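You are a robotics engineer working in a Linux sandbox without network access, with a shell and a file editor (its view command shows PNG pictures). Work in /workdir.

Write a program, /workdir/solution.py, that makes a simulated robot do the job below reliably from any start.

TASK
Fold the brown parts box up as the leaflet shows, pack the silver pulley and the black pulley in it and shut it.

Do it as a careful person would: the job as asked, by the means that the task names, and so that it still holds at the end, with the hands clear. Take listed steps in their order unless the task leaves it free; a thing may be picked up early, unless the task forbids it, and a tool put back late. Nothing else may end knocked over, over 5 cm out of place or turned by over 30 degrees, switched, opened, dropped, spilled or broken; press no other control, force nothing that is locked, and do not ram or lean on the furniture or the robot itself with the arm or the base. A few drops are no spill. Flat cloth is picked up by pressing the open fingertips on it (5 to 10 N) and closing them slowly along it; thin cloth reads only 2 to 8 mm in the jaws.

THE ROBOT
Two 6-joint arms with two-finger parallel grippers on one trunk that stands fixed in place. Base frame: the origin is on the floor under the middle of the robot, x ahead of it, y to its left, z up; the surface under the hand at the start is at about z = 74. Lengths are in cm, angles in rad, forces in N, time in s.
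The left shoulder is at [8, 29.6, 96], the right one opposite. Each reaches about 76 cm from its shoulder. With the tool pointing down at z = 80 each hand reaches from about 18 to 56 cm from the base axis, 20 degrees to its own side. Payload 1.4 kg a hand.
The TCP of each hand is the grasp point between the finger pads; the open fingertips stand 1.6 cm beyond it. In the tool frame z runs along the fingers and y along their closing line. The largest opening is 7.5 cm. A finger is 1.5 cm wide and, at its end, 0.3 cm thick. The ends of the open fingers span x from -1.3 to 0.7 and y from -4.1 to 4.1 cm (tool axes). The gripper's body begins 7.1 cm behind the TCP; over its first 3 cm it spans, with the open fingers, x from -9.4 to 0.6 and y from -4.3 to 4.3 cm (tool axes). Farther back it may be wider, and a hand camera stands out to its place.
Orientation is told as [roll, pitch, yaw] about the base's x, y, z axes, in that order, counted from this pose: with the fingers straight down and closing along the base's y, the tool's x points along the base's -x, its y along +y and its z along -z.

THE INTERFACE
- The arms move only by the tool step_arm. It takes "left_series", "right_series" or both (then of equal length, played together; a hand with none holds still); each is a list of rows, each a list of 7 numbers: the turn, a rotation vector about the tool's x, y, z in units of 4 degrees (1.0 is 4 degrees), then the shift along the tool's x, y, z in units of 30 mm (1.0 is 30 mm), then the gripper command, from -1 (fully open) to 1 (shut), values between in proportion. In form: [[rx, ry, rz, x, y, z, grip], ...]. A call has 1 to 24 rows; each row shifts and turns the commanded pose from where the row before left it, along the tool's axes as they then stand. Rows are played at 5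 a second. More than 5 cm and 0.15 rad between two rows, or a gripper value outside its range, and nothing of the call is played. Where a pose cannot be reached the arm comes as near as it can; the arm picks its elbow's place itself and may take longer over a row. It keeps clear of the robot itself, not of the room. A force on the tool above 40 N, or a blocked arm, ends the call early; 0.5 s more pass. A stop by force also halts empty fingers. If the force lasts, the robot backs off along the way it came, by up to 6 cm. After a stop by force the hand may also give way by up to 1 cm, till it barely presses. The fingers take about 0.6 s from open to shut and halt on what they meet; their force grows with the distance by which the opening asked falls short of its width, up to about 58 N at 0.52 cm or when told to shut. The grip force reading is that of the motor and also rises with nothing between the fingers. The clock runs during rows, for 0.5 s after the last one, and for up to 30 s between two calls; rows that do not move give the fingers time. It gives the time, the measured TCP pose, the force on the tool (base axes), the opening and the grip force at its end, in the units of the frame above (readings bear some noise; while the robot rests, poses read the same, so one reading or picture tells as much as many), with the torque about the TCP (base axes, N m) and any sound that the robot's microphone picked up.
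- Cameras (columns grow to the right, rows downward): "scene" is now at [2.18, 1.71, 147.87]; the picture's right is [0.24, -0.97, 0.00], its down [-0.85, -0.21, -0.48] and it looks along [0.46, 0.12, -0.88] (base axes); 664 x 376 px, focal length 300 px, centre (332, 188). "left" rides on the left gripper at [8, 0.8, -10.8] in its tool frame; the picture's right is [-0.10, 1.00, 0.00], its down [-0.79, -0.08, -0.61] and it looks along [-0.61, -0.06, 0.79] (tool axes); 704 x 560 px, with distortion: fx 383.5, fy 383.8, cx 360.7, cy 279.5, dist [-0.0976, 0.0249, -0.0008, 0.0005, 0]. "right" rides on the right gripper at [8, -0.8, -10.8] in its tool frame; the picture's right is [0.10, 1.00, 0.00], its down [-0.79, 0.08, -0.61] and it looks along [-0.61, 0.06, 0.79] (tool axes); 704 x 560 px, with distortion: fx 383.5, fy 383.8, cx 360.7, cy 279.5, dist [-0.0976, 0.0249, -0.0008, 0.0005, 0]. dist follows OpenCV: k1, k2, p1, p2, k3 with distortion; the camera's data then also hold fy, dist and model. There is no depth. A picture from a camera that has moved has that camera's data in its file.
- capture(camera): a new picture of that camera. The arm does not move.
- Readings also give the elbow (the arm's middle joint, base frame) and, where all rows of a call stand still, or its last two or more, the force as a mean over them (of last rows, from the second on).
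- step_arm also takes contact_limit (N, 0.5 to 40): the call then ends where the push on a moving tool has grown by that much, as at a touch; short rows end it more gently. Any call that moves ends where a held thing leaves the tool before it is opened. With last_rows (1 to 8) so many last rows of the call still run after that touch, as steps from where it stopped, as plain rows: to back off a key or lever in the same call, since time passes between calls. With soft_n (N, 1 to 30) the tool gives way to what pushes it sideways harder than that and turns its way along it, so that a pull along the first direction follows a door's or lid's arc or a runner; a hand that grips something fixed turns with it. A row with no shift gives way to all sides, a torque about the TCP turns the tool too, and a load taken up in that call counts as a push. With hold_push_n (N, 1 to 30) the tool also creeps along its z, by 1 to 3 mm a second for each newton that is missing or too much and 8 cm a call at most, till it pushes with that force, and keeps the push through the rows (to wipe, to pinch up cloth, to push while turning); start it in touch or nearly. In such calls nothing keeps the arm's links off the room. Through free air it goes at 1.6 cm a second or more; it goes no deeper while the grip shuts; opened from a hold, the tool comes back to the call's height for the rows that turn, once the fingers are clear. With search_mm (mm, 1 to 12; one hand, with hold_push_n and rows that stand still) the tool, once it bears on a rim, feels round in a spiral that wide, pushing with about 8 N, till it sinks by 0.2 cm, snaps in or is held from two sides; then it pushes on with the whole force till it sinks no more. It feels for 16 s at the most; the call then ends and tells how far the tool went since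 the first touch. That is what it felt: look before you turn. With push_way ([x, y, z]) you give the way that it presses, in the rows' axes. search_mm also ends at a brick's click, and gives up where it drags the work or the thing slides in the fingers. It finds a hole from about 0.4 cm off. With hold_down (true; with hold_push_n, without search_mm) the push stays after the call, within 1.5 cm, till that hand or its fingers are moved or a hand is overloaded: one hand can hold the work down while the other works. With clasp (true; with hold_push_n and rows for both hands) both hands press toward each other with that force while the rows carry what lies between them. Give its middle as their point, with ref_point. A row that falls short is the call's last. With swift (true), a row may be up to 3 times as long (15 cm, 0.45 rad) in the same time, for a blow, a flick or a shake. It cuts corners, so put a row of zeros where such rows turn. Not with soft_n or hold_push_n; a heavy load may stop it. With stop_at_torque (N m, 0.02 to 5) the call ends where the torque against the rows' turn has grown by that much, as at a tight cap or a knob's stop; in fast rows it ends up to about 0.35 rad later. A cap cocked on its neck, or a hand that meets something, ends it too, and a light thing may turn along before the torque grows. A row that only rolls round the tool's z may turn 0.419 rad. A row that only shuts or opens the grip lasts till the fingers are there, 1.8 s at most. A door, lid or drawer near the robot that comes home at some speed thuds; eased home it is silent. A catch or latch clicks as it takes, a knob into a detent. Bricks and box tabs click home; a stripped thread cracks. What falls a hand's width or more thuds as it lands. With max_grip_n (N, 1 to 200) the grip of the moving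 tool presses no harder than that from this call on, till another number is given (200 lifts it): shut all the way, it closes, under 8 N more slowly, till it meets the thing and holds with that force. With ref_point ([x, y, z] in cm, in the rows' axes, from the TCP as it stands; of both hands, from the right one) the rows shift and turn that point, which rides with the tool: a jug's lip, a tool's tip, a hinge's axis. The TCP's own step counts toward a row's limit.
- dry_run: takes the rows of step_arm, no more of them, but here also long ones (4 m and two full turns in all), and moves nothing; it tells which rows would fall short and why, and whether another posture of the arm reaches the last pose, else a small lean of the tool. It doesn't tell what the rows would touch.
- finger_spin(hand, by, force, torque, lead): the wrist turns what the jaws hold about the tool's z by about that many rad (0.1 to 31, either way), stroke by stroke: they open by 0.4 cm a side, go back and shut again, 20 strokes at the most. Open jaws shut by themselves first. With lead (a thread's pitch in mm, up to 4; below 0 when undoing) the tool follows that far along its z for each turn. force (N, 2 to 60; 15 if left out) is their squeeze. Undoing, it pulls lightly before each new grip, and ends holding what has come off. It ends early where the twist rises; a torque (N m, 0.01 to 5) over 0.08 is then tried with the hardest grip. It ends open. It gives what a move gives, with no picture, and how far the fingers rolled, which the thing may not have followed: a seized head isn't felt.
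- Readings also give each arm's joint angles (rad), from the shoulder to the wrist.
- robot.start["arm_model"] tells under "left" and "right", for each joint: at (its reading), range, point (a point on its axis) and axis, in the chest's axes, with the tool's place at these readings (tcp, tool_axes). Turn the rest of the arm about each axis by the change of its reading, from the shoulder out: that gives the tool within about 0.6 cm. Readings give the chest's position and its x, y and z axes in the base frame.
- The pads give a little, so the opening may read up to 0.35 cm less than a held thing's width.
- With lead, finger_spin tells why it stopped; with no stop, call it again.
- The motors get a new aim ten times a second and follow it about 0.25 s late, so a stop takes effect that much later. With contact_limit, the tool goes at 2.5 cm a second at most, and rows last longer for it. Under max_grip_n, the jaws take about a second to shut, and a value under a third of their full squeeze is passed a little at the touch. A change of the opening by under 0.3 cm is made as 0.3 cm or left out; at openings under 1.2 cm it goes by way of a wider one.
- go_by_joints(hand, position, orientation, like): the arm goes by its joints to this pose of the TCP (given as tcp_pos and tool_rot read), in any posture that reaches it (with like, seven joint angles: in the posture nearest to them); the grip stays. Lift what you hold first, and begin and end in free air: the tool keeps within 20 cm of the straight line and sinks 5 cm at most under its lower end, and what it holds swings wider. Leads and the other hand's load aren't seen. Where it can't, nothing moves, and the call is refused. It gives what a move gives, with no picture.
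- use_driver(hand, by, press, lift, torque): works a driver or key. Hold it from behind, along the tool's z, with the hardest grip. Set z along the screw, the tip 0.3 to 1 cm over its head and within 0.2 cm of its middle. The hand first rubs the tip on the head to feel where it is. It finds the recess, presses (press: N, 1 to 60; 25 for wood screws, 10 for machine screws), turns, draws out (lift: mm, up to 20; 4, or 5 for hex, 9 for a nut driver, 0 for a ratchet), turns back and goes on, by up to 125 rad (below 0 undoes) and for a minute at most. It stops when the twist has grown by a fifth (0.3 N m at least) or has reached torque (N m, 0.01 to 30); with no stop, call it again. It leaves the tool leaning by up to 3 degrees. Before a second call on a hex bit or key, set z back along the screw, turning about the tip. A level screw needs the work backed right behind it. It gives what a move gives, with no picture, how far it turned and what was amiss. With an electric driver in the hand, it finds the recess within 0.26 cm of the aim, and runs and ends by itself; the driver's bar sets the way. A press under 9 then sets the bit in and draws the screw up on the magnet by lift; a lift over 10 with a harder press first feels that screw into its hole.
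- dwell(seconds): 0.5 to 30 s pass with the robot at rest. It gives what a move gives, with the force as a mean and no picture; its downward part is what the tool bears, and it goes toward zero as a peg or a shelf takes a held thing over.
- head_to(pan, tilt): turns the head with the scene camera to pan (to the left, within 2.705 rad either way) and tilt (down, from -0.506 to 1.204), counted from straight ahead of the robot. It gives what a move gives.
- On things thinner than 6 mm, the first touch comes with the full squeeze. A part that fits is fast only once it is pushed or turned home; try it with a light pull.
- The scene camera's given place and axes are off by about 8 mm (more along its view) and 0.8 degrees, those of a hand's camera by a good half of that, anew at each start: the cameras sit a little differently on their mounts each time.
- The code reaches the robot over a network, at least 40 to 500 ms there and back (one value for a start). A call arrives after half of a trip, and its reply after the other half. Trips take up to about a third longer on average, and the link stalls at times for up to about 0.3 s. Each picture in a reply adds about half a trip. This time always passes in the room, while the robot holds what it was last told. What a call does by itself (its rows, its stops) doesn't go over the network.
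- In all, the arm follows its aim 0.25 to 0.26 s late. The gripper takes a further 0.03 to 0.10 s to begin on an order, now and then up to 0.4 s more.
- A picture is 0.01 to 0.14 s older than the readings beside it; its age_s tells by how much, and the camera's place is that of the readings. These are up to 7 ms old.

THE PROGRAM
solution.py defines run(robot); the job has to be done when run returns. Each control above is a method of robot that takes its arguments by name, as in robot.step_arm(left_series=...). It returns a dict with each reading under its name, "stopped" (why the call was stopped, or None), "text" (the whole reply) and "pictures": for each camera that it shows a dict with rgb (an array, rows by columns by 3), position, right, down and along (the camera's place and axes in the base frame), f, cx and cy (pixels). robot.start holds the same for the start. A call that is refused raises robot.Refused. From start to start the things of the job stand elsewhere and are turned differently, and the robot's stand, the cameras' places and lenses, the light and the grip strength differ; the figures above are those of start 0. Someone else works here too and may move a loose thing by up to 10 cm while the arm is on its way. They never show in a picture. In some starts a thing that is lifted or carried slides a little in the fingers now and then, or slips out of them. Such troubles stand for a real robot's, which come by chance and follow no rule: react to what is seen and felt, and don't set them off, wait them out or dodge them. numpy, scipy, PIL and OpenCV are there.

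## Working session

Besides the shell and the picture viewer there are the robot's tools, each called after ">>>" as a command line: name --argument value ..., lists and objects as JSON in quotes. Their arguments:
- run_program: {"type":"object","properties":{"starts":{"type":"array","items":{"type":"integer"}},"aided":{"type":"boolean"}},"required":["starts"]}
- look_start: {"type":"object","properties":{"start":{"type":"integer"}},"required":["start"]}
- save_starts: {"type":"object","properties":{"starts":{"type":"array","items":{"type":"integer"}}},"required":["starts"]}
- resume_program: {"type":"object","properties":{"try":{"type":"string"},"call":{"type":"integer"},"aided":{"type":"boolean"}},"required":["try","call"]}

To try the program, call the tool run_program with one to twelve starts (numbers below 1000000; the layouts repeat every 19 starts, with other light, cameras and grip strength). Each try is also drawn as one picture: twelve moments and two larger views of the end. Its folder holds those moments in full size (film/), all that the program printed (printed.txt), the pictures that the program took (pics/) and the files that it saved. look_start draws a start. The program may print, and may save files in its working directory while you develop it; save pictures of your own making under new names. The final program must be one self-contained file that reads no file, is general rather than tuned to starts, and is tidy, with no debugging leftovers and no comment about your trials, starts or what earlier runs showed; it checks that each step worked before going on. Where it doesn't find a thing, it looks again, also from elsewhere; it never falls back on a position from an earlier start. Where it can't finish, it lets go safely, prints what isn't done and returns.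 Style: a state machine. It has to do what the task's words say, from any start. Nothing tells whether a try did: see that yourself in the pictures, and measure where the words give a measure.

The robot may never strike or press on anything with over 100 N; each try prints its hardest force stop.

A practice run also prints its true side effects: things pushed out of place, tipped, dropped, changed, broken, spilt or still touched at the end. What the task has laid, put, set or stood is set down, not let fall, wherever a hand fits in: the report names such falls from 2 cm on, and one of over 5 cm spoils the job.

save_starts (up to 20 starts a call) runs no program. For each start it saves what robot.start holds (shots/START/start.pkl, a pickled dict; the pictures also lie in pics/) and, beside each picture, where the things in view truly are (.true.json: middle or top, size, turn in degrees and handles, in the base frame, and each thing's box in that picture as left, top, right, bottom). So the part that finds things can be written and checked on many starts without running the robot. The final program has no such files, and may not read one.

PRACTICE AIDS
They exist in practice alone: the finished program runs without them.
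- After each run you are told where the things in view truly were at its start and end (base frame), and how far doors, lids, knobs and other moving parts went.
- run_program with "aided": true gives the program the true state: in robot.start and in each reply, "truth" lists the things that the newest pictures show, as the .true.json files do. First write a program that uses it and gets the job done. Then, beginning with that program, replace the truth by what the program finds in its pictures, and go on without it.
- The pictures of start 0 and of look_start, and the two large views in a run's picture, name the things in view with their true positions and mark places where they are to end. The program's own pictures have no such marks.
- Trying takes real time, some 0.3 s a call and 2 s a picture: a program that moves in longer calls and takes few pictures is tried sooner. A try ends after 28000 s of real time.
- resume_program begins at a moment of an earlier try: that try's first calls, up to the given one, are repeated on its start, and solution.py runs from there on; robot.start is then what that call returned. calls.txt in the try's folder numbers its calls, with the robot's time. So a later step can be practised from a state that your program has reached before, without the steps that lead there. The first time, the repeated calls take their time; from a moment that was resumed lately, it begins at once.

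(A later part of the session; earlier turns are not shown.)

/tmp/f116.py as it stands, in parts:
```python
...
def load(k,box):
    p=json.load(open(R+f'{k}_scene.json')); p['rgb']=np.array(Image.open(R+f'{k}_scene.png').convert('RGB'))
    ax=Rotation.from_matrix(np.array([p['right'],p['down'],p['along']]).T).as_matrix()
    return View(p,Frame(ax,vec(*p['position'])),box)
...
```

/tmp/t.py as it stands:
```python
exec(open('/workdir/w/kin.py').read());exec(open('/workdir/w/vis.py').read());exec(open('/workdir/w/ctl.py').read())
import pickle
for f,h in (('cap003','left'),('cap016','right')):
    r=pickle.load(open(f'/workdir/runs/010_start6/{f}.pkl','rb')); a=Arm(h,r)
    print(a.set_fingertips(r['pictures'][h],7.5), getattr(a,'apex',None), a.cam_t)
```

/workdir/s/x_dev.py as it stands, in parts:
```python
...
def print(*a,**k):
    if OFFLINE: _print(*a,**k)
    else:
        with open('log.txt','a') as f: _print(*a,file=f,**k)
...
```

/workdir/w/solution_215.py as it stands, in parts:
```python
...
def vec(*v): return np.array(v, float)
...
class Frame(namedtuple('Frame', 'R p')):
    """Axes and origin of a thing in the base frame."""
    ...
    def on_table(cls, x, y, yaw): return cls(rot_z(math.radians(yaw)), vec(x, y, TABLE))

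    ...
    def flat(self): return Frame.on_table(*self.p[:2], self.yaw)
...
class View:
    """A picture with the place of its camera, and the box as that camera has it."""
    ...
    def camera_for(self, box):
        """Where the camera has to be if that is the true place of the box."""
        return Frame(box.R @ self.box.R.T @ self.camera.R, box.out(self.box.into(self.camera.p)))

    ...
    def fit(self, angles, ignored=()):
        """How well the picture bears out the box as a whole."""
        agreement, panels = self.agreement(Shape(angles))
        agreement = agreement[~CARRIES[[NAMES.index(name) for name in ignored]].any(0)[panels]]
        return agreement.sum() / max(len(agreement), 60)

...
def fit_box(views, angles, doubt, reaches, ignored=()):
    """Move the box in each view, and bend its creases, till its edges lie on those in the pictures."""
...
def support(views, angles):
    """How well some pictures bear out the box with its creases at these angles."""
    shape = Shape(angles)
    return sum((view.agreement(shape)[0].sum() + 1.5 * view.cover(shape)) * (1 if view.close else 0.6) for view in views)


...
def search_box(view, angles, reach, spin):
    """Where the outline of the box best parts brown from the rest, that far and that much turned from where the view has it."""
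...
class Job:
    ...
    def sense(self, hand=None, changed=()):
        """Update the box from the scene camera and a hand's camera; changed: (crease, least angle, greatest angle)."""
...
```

```bash
cd /workdir; sed -n 1,25p solution.py; sed -n 151,245p solution.py; sed -n 510,680p solution.py; sed -n 1001,1055p solution.py
```

```text
"""Fold a parts box from its flat blank, pack two pulleys in it and shut it.

A model of the blank, with an angle for each crease, is fitted to the camera pictures after every step. The arms are
calibrated against the blank itself, and press with chosen forces by way of their soft joints. The job is a state
machine (STATES, at the end). Lengths are in cm, forces in N, joint angles in rad and all other angles in degrees.
"""
import math
from collections import namedtuple
from contextlib import suppress
from itertools import product

import cv2
import numpy as np
from scipy.optimize import least_squares
from scipy.spatial.distance import cdist
from scipy.spatial.transform import Rotation

# ---------------------------------------------------------------- geometry helpers

X, Y, Z = np.eye(3)
NONE = np.zeros(3)
DOWN = np.diag([-1., 1., -1.])      # tool axes with the fingers straight down
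TABLE = 74.0


def _mirror(poly): return [(-x, y) for x, y in poly][::-1]
def _sym(half): return half + _mirror(half)
_side = [(9.15, -7.82), (13.07, -7.82), (13.07, 7.82), (9.15, 7.82)]
_fear = [(9.45, -12.87), (11.88, -12.87), (12.87, -10.85), (12.87, -7.82), (9.45, -7.82)]
_bear = [(9.45, 7.82), (12.87, 7.82), (12.87, 10.5), (11.88, 12.48), (9.45, 12.48)]
_wing = [(8.68, 12.65), (9.3, 12.8), (9.92, 13.24), (10.62, 13.99), (11.24, 14.98), (11.82, 16.1), (11.82, 25.57), (8.68, 26.8)]
# name: parent, point on the crease, crease axis, outline (anticlockwise, on the flat blank)
PANELS = {
    'floor': (None, None, None, _sym([(9.15, -8.16), (9.15, 8.16)])),
    'left side': ('floor', (-9.15, 0), (0, 1), _mirror(_side)),
    'right side': ('floor', (9.15, 0), (0, -1), _side),
    'left front ear': ('left side', (0, -7.82), (-1, 0), _mirror(_fear)),
    'right front ear': ('right side', (0, -7.82), (-1, 0), _fear),
    'left back ear': ('left side', (0, 7.82), (1, 0), _mirror(_bear)),
    'right back ear': ('right side', (0, 7.82), (1, 0), _bear),
    'front wall': ('floor', (0, -8.16), (-1, 0), _sym([(9.3, -12.07), (9.3, -9.2), (9.15, -8.16)])),
    'wall top': ('front wall', (0, -12.07), (-1, 0), _sym([(8.9, -12.73), (8.9, -12.07)])),
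    'inner wall': ('wall top', (0, -12.73), (-1, 0), _sym([(3.25, -16.47), (3.4, -16.77), (6.7, -16.77), (6.85, -16.47), (8.6, -16.47), (8.89, -12.73)])),
    'back wall': ('floor', (0, 8.16), (1, 0), _sym([(9.15, 8.16), (9.15, 12.05)])),
    'lid': ('back wall', (0, 12.05), (1, 0), _sym([(8.68, 12.05), (8.68, 27.34)])),
    'left wing': ('lid', (-8.68, 0), (0, 1), _mirror(_wing)),
    'right wing': ('lid', (8.68, 0), (0, -1), _wing),
    'flap': ('lid', (0, 27.34), (1, 0), _sym([(8.28, 27.34), (7.07, 30.5)])),
}
SLOT = [(3.22, -7.3), (6.87, -7.3), (6.87, -7.73), (3.22, -7.73)]
NAMES = list(PANELS)

PARENT = [NAMES.index(PANELS[name][0]) if name != 'floor' else 0 for name in NAMES]
HINGE = np.array([(0, 0, 0)] + [(*PANELS[name][1], 0) for name in NAMES[1:]], float)
AXIS = np.array([(0, 0, 0)] + [(*PANELS[name][2], 0) for name in NAMES[1:]], float)
CARRIES = np.eye(len(NAMES), dtype=bool)        # [i, j]: crease i moves panel j
for _i in range(1, len(NAMES)):
    CARRIES[:, _i] |= CARRIES[:, PARENT[_i]]


def half_planes(outline):
    hull = cv2.convexHull(np.array(outline, 'f4'))[:, 0].astype(float)
    normals = [unit([b[1] - a[1], a[0] - b[0]]) for a, b in zip(hull, np.roll(hull, -1, 0))]
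    return np.resize([[*n, -n @ a] for n, a in zip(normals, hull)], (8, 3))


BOUNDS = np.array([half_planes(PANELS[name][3]) for name in NAMES])


def outline_points(gap=0.4):
    """Points round each panel: place, way out, panel, and their crease (0 on a cut edge, -1 at a slot)."""
    rows = []
    for i, outline in [(i, PANELS[name][3]) for i, name in enumerate(NAMES)] + [(0, SLOT), (0, _mirror(SLOT))]:
        for a, b in zip(np.array(outline), np.roll(outline, -1, 0)):
            n, count = unit([b[1] - a[1], a[0] - b[0]]), int(np.linalg.norm(b - a) / gap)
            for p in a + np.outer((np.arange(count) + 0.5) / max(count, 1), b - a):
                beside = [j for j in np.nonzero((BOUNDS @ [*(p + 0.03 * n), 1]).max(1) < 0)[0] if j != i]
                rows.append([*p, 0, *n, 0, i, -1 if len(outline) == 4 and abs(p[1] + 7.5) < 0.3 and i == 0 and abs(p[0]) < 7 else max(i, beside[0]) if beside else 0])
    rows = np.array(rows)
    return rows[:, :3], rows[:, 3:6], rows[:, 6].astype(int), rows[:, 7].astype(int)


RIM, RIM_OUT, RIM_PANEL, RIM_CREASE = outline_points()


class Shape:
    """The box in its own frame, with its creases at given angles."""

    def __init__(self, angles):
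        self.angles = np.array([0] + [angles[name] for name in NAMES[1:]], float)
        self.R, self.p = Rotation.from_rotvec(AXIS * np.radians(self.angles)[:, None]).as_matrix(), np.zeros((len(NAMES), 3))
        self.p[0] = Z * CARD / 2
        for i, parent in list(enumerate(PARENT))[1:]:
            self.p[i] = self.p[parent] + self.R[parent] @ (HINGE[i] - self.R[i] @ HINGE[i])
            self.R[i] = self.R[parent] @ self.R[i]

    def frame(self, name): return Frame(self.R[NAMES.index(name)], self.p[NAMES.index(name)])

    def points(self): return np.einsum('nij,nj->ni', self.R[RIM_PANEL], RIM) + self.p[RIM_PANEL]

    def rims(self, without=()):
        """Points round the panels that stand off the mat, but for those that the named creases carry."""
        points = self.points()
        return points[(points[:, 2] > 0.8) & ~CARRIES[[NAMES.index(name) for name in without]].any(0)[RIM_PANEL]][::2]

    def hits(self, eye, rays):
        """How far along each ray the plane of each panel is met within its outline."""
        start, way = np.einsum('ikj,ik->ij', self.R, eye - self.p)[:, None], rays @ self.R
        far = -start[..., 2] / (way[..., 2] + 1e-12)
        met = (start + far[..., None] * way) * [1, 1, 0] + Z
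        return np.where((far > 0) & ((met @ BOUNDS.transpose(0, 2, 1)).max(-1) < 0), far, np.inf)
# ---------------------------------------------------------------- moving the arms

OPEN = 7.5
RESTING = vec(-0.45, -0.1, 1.75, 1.25, math.pi / 2, 0)  # joint angles of a parked arm
MOST_GIVE = vec(0.16, 0.16, 0.16, 0.2, 0.2, 0.2)      # how far beyond its place a joint may be aimed, in rad
# tip: the middle between the fingertips; push: their force in N; at: where that acts, from the tip
Way = namedtuple('Way', 'tip R width push rows at', defaults=(None, NONE, 1, NONE))


class View:
    """A picture with the place of its camera, and the box as that camera has it."""

    def __init__(self, picture, camera, box=None):
        self.camera, self.box, self.rgb = camera, box, picture['rgb']
        self.focal, self.centre = vec(picture['f'], picture.get('fy', picture['f'])), vec(picture['cx'], picture['cy'])
        self.lens, self.close = vec(*picture.get('dist', np.zeros(5))), 'dist' in picture
        self.play = vec(0.012, 0.012, 0.06, 1.5, 1.5, 0.5) if self.close else vec(0.002, 0.002, 0.06, 1.5, 1.5, 0.05)
        self.size = vec(*self.rgb.shape[1::-1])
        soft = cv2.GaussianBlur(self.rgb.astype('f4'), (0, 0), 1.0 if self.close else 0.6) + 2
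        self.red, self.warm = np.log(soft[..., 0] / soft[..., 1]), np.log(soft[..., 1] / soft[..., 2])
        brown = (self.red > 0.06) & (self.red + self.warm > 0.3)
        self.level = float(np.percentile(soft[..., 0][brown], 75)) if brown.sum() > 50 else 180.0
        self.card, self.mat = brown & (soft[..., 0] > 0.2 * self.level), (self.red < -0.04) & (self.warm > 0.08)
        foreign = cv2.morphologyEx((~self.card & ~self.mat).astype('u1'), cv2.MORPH_OPEN, disc(9 if self.close else 5))
        shade = cv2.GaussianBlur(self.rgb.astype('f4'), (0, 0), 0.7) @ np.array([1, -0.4, -0.2], 'f4') / self.level
        self.evidence = np.where(self.card, 1, np.where(self.mat, -1, -0.5 * self.close))[::3 if self.close else 1, ::3 if self.close else 1]
        self.layers = np.dstack([shade, self.card, self.mat, cv2.dilate(foreign, disc(9 if self.close else 3))]).astype('f4')

    def camera_for(self, box):
        """Where the camera has to be if that is the true place of the box."""
        return Frame(box.R @ self.box.R.T @ self.camera.R, box.out(self.box.into(self.camera.p)))

    def project(self, points):
        seen = self.camera.into(points)
        u, v = np.moveaxis(np.clip(seen[..., :2] / np.maximum(seen[..., 2:], 1e-3), -1.6, 1.6), -1, 0)
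        (k1, k2, p1, p2, _), r2 = self.lens, u * u + v * v
        k = 1 + k1 * r2 + k2 * r2 * r2
        return np.stack([u * k + 2 * p1 * u * v + p2 * (r2 + 2 * u * u), v * k + p1 * (r2 + 2 * v * v) + 2 * p2 * u * v], -1) * self.focal + self.centre

    def rays(self, pixels):
        flat = cv2.undistortPoints(((np.reshape(pixels, (-1, 1, 2)) - self.centre) / self.focal), np.eye(3), self.lens)[:, 0]
        return np.c_[flat, np.ones(len(flat))] @ self.camera.R.T

    def on_level(self, pixels, z):
        rays = self.rays(pixels)
        return self.camera.p + rays * (z - self.camera.p[2]) / np.minimum(rays[:, 2:], -1e-3)

    def shows(self, pixels, margin=6): return ((pixels > margin) & (pixels < self.size - margin)).all(-1)

    @staticmethod
    def sample(image, pixels):
        pixels = pixels.astype('f4')
        return cv2.remap(image, pixels[..., 0], pixels[..., 1], cv2.INTER_LINEAR, borderMode=cv2.BORDER_REPLICATE)

    def edges(self, shape):
        """The edges of the box that this camera should see, and what each should look like."""
        eye, R = self.box.into(self.camera.p), shape.R[RIM_PANEL]
        side = np.sign(np.einsum('ij,ij->i', eye - shape.p, shape.R[:, :, 2]))[RIM_PANEL]
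        bend = np.where(RIM_CREASE > 0, shape.angles[RIM_CREASE], 0)
        back = CARD / 2 * np.tan(np.radians(np.clip(bend * side, 0, 120)) / 2)
        out, up = np.einsum('nij,nj->ni', R, RIM_OUT), R[:, :, 2] * side[:, None]
        near = np.einsum('nij,nj->ni', R, RIM) + shape.p[RIM_PANEL] - out * back[:, None] + up * CARD / 2
        sight = (eye - near) / np.linalg.norm(eye - near, axis=1, keepdims=True)
        facing, cut = np.sum(sight * up, 1), (RIM_CREASE == 0) & (np.sum(sight * out, 1) > 0.15)
        shaded = (side < 0) & (up[:, 2] < 0.5)
        keep = ((RIM_CREASE <= 0) | ((np.abs(bend) > 25) & (facing > 0.15))) & (cut | ~shaded | (facing > (0.2 if self.close else 0.5)))
        far = keep & cut & self.close & ~shaded & (np.sum(sight * out, 1) > 0.5)
        index = np.r_[np.nonzero(keep)[0], np.nonzero(far)[0]]
        points, beyond = np.r_[near[keep], (near - up * CARD)[far]], np.r_[(near - up * CARD * cut[:, None])[keep], (near - up * CARD)[far]]
        out, up, is_far = out[index], up[index], np.arange(len(index)) >= keep.sum()
        fluted = (cut & (np.abs(RIM_OUT[:, 0]) > 0.7))[index] & ~is_far
        pixels = self.project(self.box.out(points))
        along = self.project(self.box.out(points + 0.05 * np.cross(out, up))) - pixels
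        across = along[:, ::-1] * [1, -1] / (np.linalg.norm(along, axis=1, keepdims=True) + 1e-9)
        across *= np.sign(np.sum(across * (self.project(self.box.out(points + 0.05 * (out - up * cut[index, None]))) - pixels), 1))[:, None]
        hits = shape.hits(eye, points - eye)
        hits[RIM_PANEL[index], np.arange(len(index))] = np.inf
        seen = self.shows(pixels) & (hits.min(0) > 1 - 0.1 / np.linalg.norm(points - eye, axis=1)) & (np.linalg.norm(along, axis=1) > 0.05)
        behind = self.rays(self.project(self.box.out(beyond)) + across * (4 if self.close else 1.5)) @ self.box.R
        bare, slot = np.isinf(shape.hits(eye, behind).min(0)), RIM_CREASE[index] < 0
        sign = np.where(is_far, -1, np.where(bare | slot | (cut & ~shaded)[index], 1, 0))
        seen &= ~(is_far & bare) & (self.close | ~slot)
        points = points - up * CARD / 2 * (fluted & bare)[:, None]
        pixels = self.project(self.box.out(points))
        return Edges(*(a[seen] for a in (points, pixels, across, np.maximum(RIM_PANEL, RIM_CREASE)[index], sign, bare, ~slot)))

    def answers(self, edges, reach):
        """Offsets across each edge in pixels, how well the picture shows it at each, and whether it is in the clear."""
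        look = 24 if self.close else 8
        steps = np.arange(-2 * reach - look, 2 * reach + look + 1) / 2
        shade, card, mat, hidden = np.moveaxis(self.sample(self.layers, edges.pixels[:, None] + edges.across[:, None] * steps[:, None]), -1, 0)

        def at(layer, shift): return layer[:, look + shift:len(steps) - look + shift]
        def ahead(layer): return np.max([at(layer, shift) for shift in range(4, look + 1, 4)], 0)
        drop, sign = at(shade, -2) - at(shade, 2), edges.sign[:, None]
        fitting = np.where(sign > 0, at(card, -5) * np.where(edges.bare[:, None], ahead(mat), ahead(card)), np.maximum(at(card, 5), at(card, 9 if self.close else 5)))
        clear = at(hidden, 0) < 0.5
        strength = np.where(sign == 0, 0.8 * np.abs(drop), sign * drop) * np.where(edges.gated[:, None], fitting, 1) * clear
        return steps[look:-look], strength, clear[:, 2 * reach]

    def agreement(self, shape):
        """How well the picture bears out the edges of this shape: for each, from below 0 up to 1, and its panel."""
        edges = self.edges(shape)
        if not len(edges.panel):
            return np.zeros(0), edges.panel
        _, strength, clear = self.answers(edges, 2 if self.close else 1)
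        return (np.minimum(strength.max(1) / 0.1, 1.35) - 0.35)[clear], edges.panel[clear]

    def cover(self, shape):
        """How much card, less how much else, the picture shows within the outline of this shape, in square cm."""
        points, step = self.box.out(shape.points()), 3 if self.close else 1
        corners, inside = np.round(self.project(points) * 8 / step).astype('i4'), np.zeros(self.evidence.shape, 'u1')
        for i in range(len(NAMES)):
            cv2.fillPoly(inside, [corners[(RIM_PANEL == i) & (RIM_CREASE >= 0)]], 1, shift=3)
        return self.evidence[inside > 0].sum() * (step * (self.camera.p[2] - TABLE) / self.focal[0]) ** 2

    def fit(self, angles, ignored=()):
        """How well the picture bears out the box as a whole."""
        agreement, panels = self.agreement(Shape(angles))
        agreement = agreement[~CARRIES[[NAMES.index(name) for name in ignored]].any(0)[panels]]
        return agreement.sum() / max(len(agreement), 60)

    def matches(self, shape, reach, ignored):
        """The edges of the shape, each with the pixel where the picture shows it, and a weight."""
        edges = self.edges(shape)
        edges = Edges(*(a[~ignored[edges.panel] & (edges.bare | (reach <= 6))] for a in edges))
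        if not len(edges.panel):
            return edges, np.zeros(0), np.zeros(0)
        steps, strength, _ = self.answers(edges, reach)
        best = np.argmax((strength * np.exp(-0.5 * (steps / reach) ** 2))[:, 1:-1], 1) + 1
        a, b, c = (strength[np.arange(len(best)), best + d] for d in (-1, 0, 1))
        offset = steps[best] + 0.25 * np.clip((a - c) / np.minimum(a - 2 * b + c, -1e-6), -2, 2)
        weight = np.clip((b - 0.025) / 0.1, 0, 1) * np.where(edges.bare, 1, 0.5)
        return edges, np.sum(edges.across * edges.pixels, 1) + offset, weight


def fit_box(views, angles, doubt, reaches, ignored=()):
    """Move the box in each view, and bend its creases, till its edges lie on those in the pictures."""
    n, first = 6 * len(views), vec(0, *(angles[name] for name in NAMES[1:]))
    left_out = CARRIES[[NAMES.index(name) for name in ignored]].any(0)
    firmness = 1 / np.r_[np.ravel([view.play for view in views]), 1, [doubt[name] for name in NAMES[1:]]] ** 2
    state, starts = np.zeros(n + len(NAMES)), [view.box for view in views]
    shape = Shape(angles)
    for reach in reaches:
        found = [view.matches(shape, reach if view.close else math.ceil(reach / 3), left_out) for view in views]
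        flat = [np.einsum('nji,nj->ni', shape.R[edges.panel], edges.points - shape.p[edges.panel]) for edges, _, _ in found]
        for _ in range(3):
            normal, slope = np.diag(firmness), firmness * state
            axes, hinges = np.einsum('ijk,ik->ij', shape.R, AXIS), np.einsum('ijk,ik->ij', shape.R, HINGE) + shape.p
            for v, (view, (edges, target, weight)) in enumerate(zip(views, found)):
                points = np.einsum('nij,nj->ni', shape.R[edges.panel], flat[v]) + shape.p[edges.panel]
                where = [np.sum(edges.across * view.project(view.box.out(points + d)), 1) for d in (NONE, *0.01 * np.eye(3))]
                miss, lean = where[0] - target, (np.array(where[1:]) - where[0]).T / 0.01
                J = np.zeros((len(miss), len(state)))
                J[:, 6 * v:6 * v + 6] = np.c_[np.cross(points, lean), lean]
                J[:, n:] = np.einsum('ni,nji->nj', lean, np.cross(axes, points[:, None] - hinges)) * CARRIES[:, edges.panel].T * math.pi / 180
                scale = max(0.6, (reach if view.close else reach / 3) / 5)
                weight = weight / (1 + (miss / scale) ** 2) / (2 * scale) ** 2
                normal, slope = normal + J.T @ (J * weight[:, None]), slope + J.T @ (weight * miss)
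            state = state - np.linalg.solve(normal, slope)
            for view, start, change in zip(views, starts, state[:n].reshape(-1, 6)):
                view.box = Frame(start.R @ turn(change[:3]), start.out(change[3:]))
            angles = dict(zip(NAMES[1:], (first + state[n:])[1:]))
            shape = Shape(angles)
    return angles


def support(views, angles):
    """How well some pictures bear out the box with its creases at these angles."""
    shape = Shape(angles)
    return sum((view.agreement(shape)[0].sum() + 1.5 * view.cover(shape)) * (1 if view.close else 0.6) for view in views)


def scan_angle(views, angles, name, low, high):
    """The angle of one crease that the pictures bear out best."""
    i = NAMES.index(name)
    lever = np.abs(np.cross(RIM[CARRIES[i][RIM_PANEL]] - HINGE[i], AXIS[i])).max()
    return max(({**angles, name: angle} for angle in np.arange(low, high, 9 / lever)), key=lambda trial: support(views, trial))


class Job:
    def __init__(self, robot):
        self.rig = Rig(robot)
        self.arms = self.rig.arms
        self.box, self.angles = None, dict(FLAT)
        self.scene, self.home, self.load, self.seats, self.tried, self.tucked = None, None, None, [], [], False

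    def obstacles(self):
        """Points along the raised edges of the box and round the pulleys in it."""
        return np.concatenate([Shape(self.angles).rims()] + [seat + ring(PULLEY_RADIUS, z) for seat in self.seats for z in (1, PULLEY_HEIGHT)])

    # ---- looking

    def view(self, camera):
        picture = self.rig.call('capture', camera=camera)['pictures'][camera]
        if camera in SIGN:
            return View(picture, self.arms[camera].camera(), self.box)
        axes = Rotation.from_matrix(np.array([picture['right'], picture['down'], picture['along']]).T).as_matrix()
        return View(picture, self.scene or Frame(axes, vec(*picture['position'])), self.box)

    def sense(self, hand=None, changed=()):
        """Update the box from the scene camera and a hand's camera; changed: (crease, least angle, greatest angle)."""
        self.box = self.box.flat()
        views = [self.view(camera) for camera in ([hand] if hand else []) + ['scene']]
        unsure, fits = [name for name, _, _ in changed], []
        found = self.locate(views[-1], [self.box, search_box(views[-1], self.angles, 13, 36)], unsure)
        for first in self.placings(views[0], [self.box, found.flat()], unsure) if hand else [found]:
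            views[-1].box, views[0].box, angles = found, first, self.angles
            for name, low, high in changed:
                angles = scan_angle(views, angles, name, low, high)
            angles = fit_box(views, angles, {name: 4 if abs(angle) > 2 or name in unsure else 0.5 for name, angle in angles.items()}, (6, 3, 2))
            fits.append((support(views, angles) - 15 * (views[0].box.p[2] - TABLE) ** 2 - 3 * len(fits), angles, views[0].box, views[-1].box))
        _, self.angles, views[0].box, views[-1].box = max(fits, key=lambda fit: fit[0])
        self.box = views[0].box if hand and apart(views[0].box, found.flat()) < 1.8 else views[-1].box.flat()
        return views

    def placings(self, view, guesses, unsure):
        """The different places at which fits of the box in a view end, from some guesses."""
        places = []
        for reaches, view.box in product(((24, 12, 6, 3), (6, 3)), guesses):
            fit_box([view], self.angles, FIXED, reaches, unsure)
            places += [view.box] * all(apart(view.box, place) > 0.4 for place in places)
        return places

    def locate(self, view, guesses, unsure):
        """Fit the box in a view from each of some guesses, and keep the best fit; the first guess is preferred."""
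        fits = []
        for i, view.box in enumerate(guesses):
            fit_box([view], self.angles, FIXED, (24, 12, 6, 3), unsure)
            fits.append((view.fit(self.angles, unsure) - 0.03 * i, view.box))
        view.box = max(fits, key=lambda fit: fit[0])[1]
        return view.box

    # ---- planning
```

```bash
cd /workdir; cat s/t.py | head -70; cat s/final.py; cat runs/215_start118/pics/8{00,08}_scene.json; ls runs/215_start118/pics | awk -F_ '$1>=770 && $1<=845' | tr '\n' ' '; for r in runs/21[2-5]*; do echo $r $(grep -c "close the front" $r/printed.txt); done
```

```text
def _wrap(f):
    def g(s,*a):
        s.verbose=True
        try: return f(s,*a)
        finally: s.verbose=False
    return g
for _n in ('raise_front','roll_hem','press_hem'): setattr(DevJob,_n,_wrap(getattr(Job,_n)))
def _safe(f):
    def g(s,*a):
        try: return f(s,*a)
        except Setback: raise
        except Exception as e: print('DEVERR',f.__name__,repr(e))
    return g
for _n in ('mark','note','show'): setattr(DevJob,_n,_safe(getattr(DevJob,_n)))
def run(robot):
    j=DevJob(robot); j.limit=2200
    try: j.run()
    except SystemExit as e: print(e)
import glob,re
src=''.join(open(f).read() for f in sorted(glob.glob('/workdir/s/[a-s]_*.py')))
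src=''.join(l for l in src.splitlines(True) if not re.match(r'\s*self\.(note|mark)\(',l))
head='''"""Fold a parts box from its flat blank, pack two pulleys in it and shut it.

A model of the blank, with an angle for each crease, is fitted to the camera pictures after every step. The arms are
calibrated against the blank itself, and press with chosen forces by way of their soft joints. The job is a state
machine (STATES, at the end). Lengths are in cm, forces in N, joint angles in rad and all other angles in degrees.
"""
'''
open('/workdir/solution.py','w').write(head+src.rstrip('\n')+'\n\n\ndef run(robot):\n    Job(robot).run()\n')
{"position": [2.76, 0.73, 148.26], "right": [0.0983, -0.9952, 0.0], "down": [-0.8472, -0.0837, -0.5246], "along": [0.5221, 0.0516, -0.8513], "f": 264.4, "cx": 332.0, "cy": 188.0, "age_s": 0.039}{"position": [2.73, 0.73, 148.26], "right": [0.0983, -0.9952, 0.0], "down": [-0.8471, -0.0837, -0.5248], "along": [0.5223, 0.0516, -0.8512], "f": 264.4, "cx": 332.0, "cy": 188.0, "age_s": 0.032}782_left.json 782_left.png 783_scene.json 783_scene.png 785_left.json 785_left.png 786_scene.json 786_scene.png 797_scene.json 797_scene.png 799_left.json 799_left.png 800_scene.json 800_scene.png 807_right.json 807_right.png 808_scene.json 808_scene.png 835_scene.json 835_scene.png 837_left.json 837_left.png 838_scene.json 838_scene.png 840_left.json 840_left.png 841_scene.json 841_scene.png runs/212_start79 0
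runs/212_start81 0
runs/212_start90 0
runs/212_start92 0
runs/213_start111 0
runs/213_start57 0
runs/213_start58 0
runs/213_start66 0
runs/214_start116 1
runs/214_start120 2
runs/214_start125 2
runs/214_start131 1
runs/215_start118 3
runs/215_start121 2
runs/215_start126 2
runs/215_start132 2
```

```bash
cd /workdir; grep -n -A22 "def close_front" solution.py; sed -n 1434,1441p solution.py; sed -n 1220,1289p solution.py; for r in runs/21[45]*; do echo "== $r"; sed -n '/close the front/,/fold the flap/p' $r/printed.txt | cut -c1-130; done
```

```text
1865:    def close_front(self):
1866-        self.crease('front wall', 20, 85)
1867-        self.repeat(self.lock, lambda: self.angles['front wall'] > 82, 'the front wall does not lock')
1868-
1869-    def fold_lid_panels(self):
1870-        self.crease('flap', 56, 108)
1871-        for name in ('right wing', 'left wing'):
1872-            self.crease(name, 84, 165)
1873-            self.bend(name, 165)
1874-            self.tried.clear()
1875-
1876-    def stand_back_wall(self):
1877-        if self.lid_is_flat():
1878-            self.home = self.best_place(3)
1879-            self.slide_to(self.home)
1880-        self.repeat(self.raise_back, lambda: self.swing() > 18, 'the back wall does not stay up')
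1881-
1882-    def shut(self):
1883-        self.repeat(self.close_lid, lambda: self.swing() > (168 if self.tucked else 177), 'the lid does not stay shut')
1884-
1885-    def repeat(self, step, done, trouble):
1886-        for _ in range(3):
1887-            if not done():
    def inspect(self, name):
        """Look along a panel from above, and find the angles of its crease and of those that it carries anew."""
        options = [(hand, [Pinch(FOLDS[name], hand, 0, flip, pitch).way(0, 6, lift=8)], 0.002 * abs(pitch)) for hand in SIGN for flip in (0, 1) for pitch in (-24, -12, 0, 12, 22)]
        hand, ways, _ = options[self.pick(options, 'the ' + name, self.obstacles(), 0)]
        self.rig.park(OTHER[hand])
        self.approach(hand, ways[0])
        self.sense(hand, [(crease, -50 if crease in EARS else -1, 112) for crease in NAMES if CARRIES[NAMES.index(name), NAMES.index(crease)]])

    def survey(self):
        """Find the blank and what stands round it with the scene camera."""
        self.rig.rest()
        for pan, tilt in ((0.1, 1.02), (0.45, 0.95), (-0.3, 0.95)):
            self.rig.call('head_to', pan=pan, tilt=tilt)
            self.scene, self.box = None, Frame.on_table(42, 15, 0)
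            view = self.view('scene')
            view.box = search_box(view, self.angles, 22, 60)
            fit_box([view], self.angles, FIXED, (24, 12, 6, 3))
            if view.fit(self.angles) > 0.45:
                self.box, self.rig.bench = view.box.flat(), Bench(view)
                return self.spot_pulleys(view)
        raise Setback('the blank is not in sight')

    def viewpoints(self, hand, height, count=8):
        """Poses in which a hand's camera sees much of the blank, with the joints as different as may be."""
        arm, random = self.arms[hand], np.random.default_rng(0)
        tips = random.uniform((27, -15, TABLE + height), (56, 40, TABLE + height + 5), (2500, 3))
        axes = np.array([tool(*angles) for angles in random.uniform((-120, -30, -28), (120, 20, 28), (len(tips), 3))])
        seen = arm.mount.into(np.einsum('nji,nkj->nki', axes, self.box.out(RIM[RIM_CREASE == 0][::4]) - tips[:, None]) + TIP)
        u, v = np.moveaxis(np.abs(seen[..., :2] / np.maximum(seen[..., 2:], 0.1) + [0, 0.3]), -1, 0)
        merit = np.sum((u < 0.8) * (v < 0.36) * np.minimum(1, 25 / np.linalg.norm(seen, axis=-1)), 1) * (self.rig.room(hand, tips, axes)[0] > 0.2)
        good = np.argsort(-merit)[:max(20, np.sum(merit > 0.55 * merit.max()))]
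        joints, chosen = arm.posture(tips[good], axes[good])[0] * [2, 2, 2, 1, 1, 0.7], [0]
        while len(chosen) < count:
            chosen.append(np.argmax(cdist(joints, joints[chosen]).min(1)))
        return [(tips[i], axes[i]) for i in good[chosen]]

    def calibrate(self, hand, height):
        """Learn from a hand's pictures of the blank where its camera and fingertips truly are."""
        arm, sightings = self.arms[hand], []
        first = not arm.offset.any()
        for tip, R in self.viewpoints(hand, height):
            try:
                self.rig.travel(hand, tip, R, OPEN)
            except Setback:
                continue
            view = self.view(hand)
            arm.find_fingertips(view)
            view.play = vec(0.08, 0.08, 0.1, 3, 3, 2)
            if first:
                view.box = search_box(view, self.angles, 6, 9)
            fit_box([view], self.angles, FIXED, (40, 24, 24, 12, 6, 3, 2))
            if view.fit(self.angles) > 0.45:
                sightings.append((arm.q, view.camera_for(self.box)))
                if first:
                    arm.calibrate(sightings)
        self.rig.park(hand)
        before = self.box
        self.sense()
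        if apart(self.box, before) > 0.7 or len(sightings) < 4:
            arm.forget(first)
            raise Setback(f'the {hand} hand has not seen the blank well')
        self.box = before
        arm.calibrate(sightings)

    def calibrate_scene(self):
        view = self.view('scene')
        view.play = vec(0.015, 0.015, 0.06, 1.5, 1.5, 1)
        fit_box([view], self.angles, FIXED, (24, 12, 6, 3, 2))
        self.scene = view.camera_for(self.box)

    def best_place(self, y):
        """The place on the mat near that line where the box suits both hands best."""
        places = [Frame.on_table(x, y + dy, yaw) for x in np.arange(32, 46, 0.5) for dy in (0, -3, 3) for yaw in range(-12, 13, 3)]
        places.sort(key=lambda place: abs(place.p[0] - 40) + abs(place.p[1] - y) / 2 + abs(place.yaw) / 4)
        return next(filter(self.fits, places), self.box)

    # ---- the pulleys

== runs/214_start116
1564 s: close the front
  front wall at 13 degrees
  front wall at 24 degrees
1726 s: fold the flap and wings
== runs/214_start120
1552 s: close the front
  setback: the move was cut short (stopped in row 3 (right hand): the force on the tool passed its limit at 40 N (the readings are
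1577 s: close the front
  front wall at 16 degrees
  front wall at 21 degrees
1763 s: fold the flap and wings
== runs/214_start125
1531 s: close the front
  front wall at 15 degrees
  front wall at 24 degrees
  setback: the inner wall does not come up to the ears
1674 s: close the front
1761 s: fold the flap and wings
== runs/214_start131
1717 s: close the front
  front wall at 19 degrees
  front wall at 47 degrees
1869 s: fold the flap and wings
== runs/215_start118
1717 s: close the front
  front wall at 12 degrees
  setback: the move was cut short (stopped in row 12 (left hand): the force on the tool passed its limit at 40 N (the readings are
1795 s: close the front
  setback: the inner wall does not come up to the ears
1860 s: close the front
1880 s: fold the flap and wings
== runs/215_start121
2096 s: close the front
  setback: the move was cut short (stopped in row 3 (left hand): the force on the tool passed its limit at 40 N (the readings are 
2122 s: close the front
  front wall at 13 degrees
  front wall at 23 degrees
2276 s: fold the flap and wings
== runs/215_start126
1710 s: close the front
  setback: the move was cut short (stopped in row 3 (right hand): the force on the tool passed its limit at 40 N (the readings are
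1743 s: close the front
  front wall at 10 degrees
  front wall at 26 degrees
1940 s: fold the flap and wings
== runs/215_start132
1870 s: close the front
  front wall at 18 degrees
  front wall at 31 degrees
  setback: the move was cut short (stopped in row 4 (right hand): the force on the tool passed its limit at 40 N (the readings are
2041 s: close the front
2058 s: fold the flap and wings
```

```bash
cd /workdir; ls runs/215_start118/pics | sort -n | awk -F_ '$1>=740 && $1<=810' | grep png | tr '\n' ' '; head -3 runs/215_start118/calls.txt; cat runs/215_start118/pics/799_left.json; nproc; ls w/*.py | tr '\n' ' '
```

```text
741_left.png 742_scene.png 744_left.png 745_scene.png 757_left.png 758_scene.png 760_left.png 761_scene.png 782_left.png 783_scene.png 785_left.png 786_scene.png 797_scene.png 799_left.png 800_scene.png 807_right.png 808_scene.png 1 0.9 s go_by_joints
2 2.9 s step_arm
3 3.7 s go_by_joints
{"position": [30.32, 4.77, 94.87], "right": [0.1301, 0.9915, 0.0016], "down": [0.7708, -0.1021, 0.6288], "along": [0.6237, -0.0806, -0.7775], "f": 383.5, "cx": 360.7, "cy": 279.5, "fy": 383.8, "dist": [-0.0976, 0.0249, -0.0008, 0.0005, 0], "model": "radial", "age_s": 0.047}2
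w/ana1.py w/ana2.py w/ana3.py w/ana4.py w/bite_t.py w/chain.py w/crops.py w/ctl.py w/dev.py w/dev2.py w/dg.py w/e.py w/ed.py w/feas.py w/fitcol.py w/kin.py w/lib0.py w/mont.py w/o3.py w/off.py w/outline.py w/prim.py w/prof.py w/pry.py w/rect.py w/rect2.py w/replay.py w/sn.py w/solution_214.py w/solution_215.py w/t1.py w/t2.py w/t_clamp.py w/t_flip.py w/t_pop.py w/t_scan.py w/t_scan2.py w/t_sweep.py w/t_top.py w/un.py w/vb.py w/vis.py w/visits.py w/vs.py w/vs2.py 
```

```bash
cd /workdir; grep -n -A16 "def bend_hem\|def crease" solution.py; sed -n 346,357p solution.py; sed -n 695,707p solution.py; grep -n "^FLAT\|^FIXED\|^EARS" solution.py
python3 - <<'E'
import glob,os,re
for r,t0,t1 in (('215_start118',1795,1880),('215_start132',2041,2058),('214_start125',1674,1700),('215_start121',2122,2145),('215_start126',1743,1765),('214_start120',1577,1600)):
    caps=[l.split() for l in open(f'runs/{r}/calls.txt') if 'capture' in l]
    pics=sorted([os.path.basename(p) for p in glob.glob(f'runs/{r}/pics/*.png')],key=lambda n:int(n.split('_')[0]))
    pics=[p for p in pics if not p.startswith('000')]
    print(r,len(caps),len(pics),[(c[1],p) for c,p in zip(caps,pics) if t0<=float(c[1])<=t1+12])
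E
sed -n '/bend the hem/,/fold the flap/p' runs/215_start132/printed.txt | cut -c1-100; awk '$2>1990 && $2<2060' runs/215_start132/calls.txt | tr '\n' ';'
```

```text
959:    def creased(self): return self.crease > 25
960-
961-    def on_lid(self, swing, off=0.0):
962-        R, lid = about(X, -np.interp(swing, (80, 125), (self.slant, 45))) @ tool(self.yaw), lid_frame(swing, self.crease)
963-        reach = (np.r_[finger_corners(R, 0), finger_corners(R, 3)] @ lid.R[:, 2]).max()
964-        along = 16.3 if self.creased else np.interp(swing, (25, 100, HANDOVER), (24, 25, 17.5))
965-        return Way(lid.out(vec(self.x, along, -CARD / 2 - reach - off)), R, 0.0)
966-
967-    def on_wall(self, x, off=NONE, push=0.0, rows=1):
968-        R = about(X, -25) @ tool(self.yaw)
969-        return Way(vec(x, 8.16 + CARD / 2 - finger_corners(R, 0)[:, 1].min(), 2.4) + off, R, 0.0, -Y * push, rows)
970-
971-
972-class Guide(namedtuple('Guide', 'hand yaw pitch x')):
973-    """Open fingers, the rear one on the lid and the front one before the flap."""
974-    LEAN = 19
975-
--
1574:    def crease(self, name, goal, most):
1575-        """Work on a panel till it stays at the goal angle, bending it no farther than `most`."""
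1576-        for _ in range(10):
1577-            before = self.angles[name]
1578-            if before >= goal - 2.5 * min(len(self.tried), 3) * (before > 42):
1579-                return self.tried.clear()
1580-            if before < 9:
1581-                self.bite(name)
1582-            elif before < 42:
1583-                self.lift(name, min(most, 85))
1584-            else:
1585-                self.bend(name, most)
1586-            if self.angles[name] > before + 4:
1587-                self.tried.clear()
1588-            self.report(name)
1589-        raise Setback(f'the {name} does not stay up')
1590-
--
1862:    def bend_hem(self):
1863-        self.crease('wall top', 68, 138)
1864-
1865-    def close_front(self):
1866-        self.crease('front wall', 20, 85)
1867-        self.repeat(self.lock, lambda: self.angles['front wall'] > 82, 'the front wall does not lock')
1868-
1869-    def fold_lid_panels(self):
1870-        self.crease('flap', 56, 108)
1871-        for name in ('right wing', 'left wing'):
1872-            self.crease(name, 84, 165)
1873-            self.bend(name, 165)
1874-            self.tried.clear()
1875-
1876-    def stand_back_wall(self):
1877-        if self.lid_is_flat():
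1878-            self.home = self.best_place(3)
    def call(self, name, **arguments):
        try:
            reply = getattr(self.robot, name)(**arguments)
        except self.robot.Refused as refusal:
            raise Setback(f'{name} was refused: {refusal}')
        self.clicks += reply['text'].count('click')
        self.clock = reply.get('clock', self.clock)
        for arm in self.arms.values():
            if arm.hand + '_tcp_pos' in reply:
                arm.read(reply)
        return reply

def search_box(view, angles, reach, spin):
    """Where the outline of the box best parts brown from the rest, that far and that much turned from where the view has it."""
    box, edges = view.box, view.edges(Shape(angles))
    pick, width = np.nonzero(edges.bare)[0][::3], 12 if view.close else 3
    if len(pick) < 6:
        return box
    depth = view.camera.into(box.out(edges.points[pick]))[:, 2:]
    inner, outer = (box.into(view.camera.p + depth * view.rays(edges.pixels[pick] + edges.across[pick] * d)) for d in (-width, width))
    contrast = cv2.GaussianBlur(view.card.astype('f4') - view.mat, (0, 0), 0.7 * width)
    step = 0.5 if view.close else 1
    places, scores = search(view, contrast, inner, outer, around(box.p[0], reach, step), around(box.p[1], reach, step), around(box.yaw, spin, 3))
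    return Frame.on_table(*places[np.argmax(scores)])

504:FIXED = dict.fromkeys(NAMES[1:], 0.01)      # doubt about the creases in a fit that only places the box
805:FLAT = dict.fromkeys(NAMES[1:], 0.0)
876:EARS = {'right front ear': (1, -1), 'right back ear': (1, 1), 'left back ear': (-1, 1), 'left front ear': (-1, -1)}
215_start118 294 294 [('1803.8', '797_scene.png'), ('1808.7', '799_left.png'), ('1808.9', '800_scene.png'), ('1825.0', '807_right.png'), ('1825.2', '808_scene.png'), ('1874.7', '835_scene.png'), ('1879.6', '837_left.png'), ('1879.8', '838_scene.png'), ('1886.1', '840_left.png'), ('1886.3', '841_scene.png')]
215_start132 220 220 [('2051.9', '798_scene.png'), ('2058.8', '801_left.png'), ('2059.4', '802_scene.png'), ('2068.0', '804_left.png'), ('2068.7', '805_scene.png')]
214_start125 216 216 [('1689.3', '775_scene.png'), ('1694.1', '777_left.png'), ('1694.2', '778_scene.png'), ('1711.5', '784_right.png'), ('1711.6', '785_scene.png')]
215_start121 258 258 [('2131.3', '854_scene.png'), ('2137.0', '856_left.png'), ('2137.3', '857_scene.png'), ('2141.1', '859_left.png'), ('2141.4', '860_scene.png')]
215_start126 229 229 [('1752.0', '717_scene.png'), ('1757.4', '719_right.png'), ('1757.8', '720_scene.png'), ('1772.8', '725_left.png'), ('1773.3', '726_scene.png')]
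214_start120 225 225 [('1585.1', '679_scene.png'), ('1590.2', '681_right.png'), ('1590.5', '682_scene.png'), ('1603.8', '686_left.png'), ('1604.1', '687_scene.png')]
1549 s: bend the hem
  wall top at 7 degrees
  wall top at 12 degrees
  wall top at 25 degrees
  wall top at 40 degrees
  wall top at 65 degrees
  wall top at 70 degrees
1870 s: close the front
  front wall at 18 degrees
  front wall at 31 degrees
  setback: the move was cut short (stopped in row 4 (right hand): the force on the tool passed its l
2041 s: close the front
2058 s: fold the flap and wings
728 1990.7 s step_arm;729 1992.2 s step_arm;730 1993.9 s step_arm;731 1996.0 s step_arm;732 1998.2 s step_arm;733 2000.7 s step_arm;734 2002.3 s step_arm;735 2003.8 s step_arm;736 2005.4 s step_arm;737 2007.8 s step_arm;738 2009.0 s go_by_joints;739 2010.2 s go_by_joints;740 2012.2 s step_arm;741 2013.3 s go_by_joints;742 2014.5 s go_by_joints;743 2016.7 s step_arm;744 2018.6 s step_arm;745 2020.6 s step_arm;746 2022.6 s step_arm;747 2025.7 s step_arm;748 2029.2 s step_arm;749 2033.4 s step_arm;750 2035.3 s step_arm;751 2039.8 s step_arm;752 2041.4 s step_arm;753 2044.8 s step_arm;754 2046.0 s go_by_joints;755 2051.5 s step_arm;756 2051.9 s capture;757 2053.6 s go_by_joints;758 2058.3 s step_arm;759 2058.8 s capture;760 2059.4 s capture;
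```

```bash
cd /workdir; python3 - <<'E'
from PIL import Image, ImageDraw
L=[('215_start118','837_left'),('215_start132','801_left'),('214_start125','777_left'),('215_start118','838_scene'),('215_start132','802_scene'),('214_start125','778_scene')]
W=Image.new('RGB',(3*560,2*440))
for n,(r,p) in enumerate(L):
    im=Image.open(f'runs/{r}/pics/{p}.png').convert('RGB')
    im=(im.crop((170,70,490,320)) if 'scene' in p else im).resize((560,440),Image.LANCZOS)
    ImageDraw.Draw(im).text((4,4),r+' '+p,fill=(255,255,0))
    W.paste(im,((n%3)*560,(n//3)*440))
W.save('w/hem_cases.png')
E
cat > w/hem_t.py <<'E'
import sys,json,numpy as np,importlib.util
from PIL import Image
sp=importlib.util.spec_from_file_location('S','/workdir/w/solution_215.py');S=importlib.util.module_from_spec(sp);sp.loader.exec_module(S)
from scipy.spatial.transform import Rotation
def pic(r,p):
    d=json.load(open(f'/workdir/runs/{r}/pics/{p}.json'));d['rgb']=np.array(Image.open(f'/workdir/runs/{r}/pics/{p}.png').convert('RGB'));return d
def cam(d): return S.Frame(Rotation.from_matrix(np.array([d['right'],d['down'],d['along']]).T).as_matrix(),S.vec(*d['position']))
BASE={**S.FLAT,'left side':88,'right side':88,**dict.fromkeys(S.EARS,90)}
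LOCK={**BASE,'front wall':90,'wall top':90,'inner wall':90}
HALF={**BASE,'front wall':85,'wall top':70,'inner wall':20}
OPEN={**BASE,'front wall':25,'wall top':65,'inner wall':30}
CASES={'118':('215_start118','837_left','838_scene',HALF),'132':('215_start132','801_left','802_scene',LOCK),'125':('214_start125','777_left','778_scene',OPEN)}
def setup(case):
    r,h,s,ang=CASES[case];H,C=pic(r,h),pic(r,s);ign=['front wall']
    v=S.View(C,cam(C),S.Frame.on_table(40,8,0));v.box=S.search_box(v,ang,10,21);v.play=S.vec(.015,.015,.06,1.5,1.5,1)
    S.fit_box([v],ang,S.FIXED,(24,12,6,3,2),ign);box=v.box.flat();sc=v.camera_for(box);f0=v.fit(ang,ign)
    w=S.View(H,cam(H),box);w.play=S.vec(.08,.08,.1,3,3,2);w.box=S.search_box(w,ang,5,9)
    S.fit_box([w],ang,S.FIXED,(40,24,24,12,6,3,2),ign);hc=w.camera_for(box)
    print(case,'box',box.p.round(1),round(box.yaw),'fits',round(f0,2),round(w.fit(ang,ign),2),flush=True)
    class J(S.Job):
        def __init__(s): pass
        def view(s,c): return S.View(C,sc,s.box) if c=='scene' else S.View(H,hc,s.box)
    return J,box,h.split('_')[1]
if __name__=='__main__':
  for case in sys.argv[1:]:
    J,box,hand=setup(case)
    for top,inner in ((65,0),(70,20),(60,45)):
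        j=J();j.box=box;j.angles={**OPEN,'wall top':top,'inner wall':inner}
        j.sense(None,[])
        views=j.sense(hand,[(c,-1,112) for c in ('front wall','wall top','inner wall')])
        print(case,(top,inner),{k:round(j.angles[k]) for k in ('front wall','wall top','inner wall')},'support',round(S.support(views,j.angles)),'as locked',round(S.support(views,{**j.angles,'front wall':90,'wall top':90,'inner wall':90})),flush=True)
E
export OMP_NUM_THREADS=1 OPENBLAS_NUM_THREADS=1; time (timeout 120 python3 w/hem_t.py 118 125 & timeout 120 python3 w/hem_t.py 132; wait)
```

```text
118 box [40.  12.9 74. ] -2 fits 0.42 0.44
132 box [44.1 13.  74. ] -5 fits 0.39 0.24
132 (65, 0) {'front wall': 108, 'wall top': 57, 'inner wall': -1} support 940 as locked 865
118 (65, 0) {'front wall': 85, 'wall top': 86, 'inner wall': 103} support 1030 as locked 959
132 (70, 20) {'front wall': 108, 'wall top': 40, 'inner wall': 22} support 964 as locked 884
118 (70, 20) {'front wall': 108, 'wall top': 80, 'inner wall': 111} support 1064 as locked 963
132 (60, 45) {'front wall': 4, 'wall top': 57, 'inner wall': 45} support 812 as locked 624
118 (60, 45) {'front wall': 87, 'wall top': 71, 'inner wall': 62} support 1036 as locked 982
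125 box [42.5 14.  74. ] -6 fits 0.32 0.06
125 (65, 0) {'front wall': 29, 'wall top': 64, 'inner wall': 70} support 989 as locked 787
125 (70, 20) {'front wall': 4, 'wall top': 69, 'inner wall': 20} support 970 as locked 785
125 (60, 45) {'front wall': 43, 'wall top': 60, 'inner wall': 46} support 976 as locked 794
real	0m29.103s
user	0m40.550s
sys	0m0.206s
```

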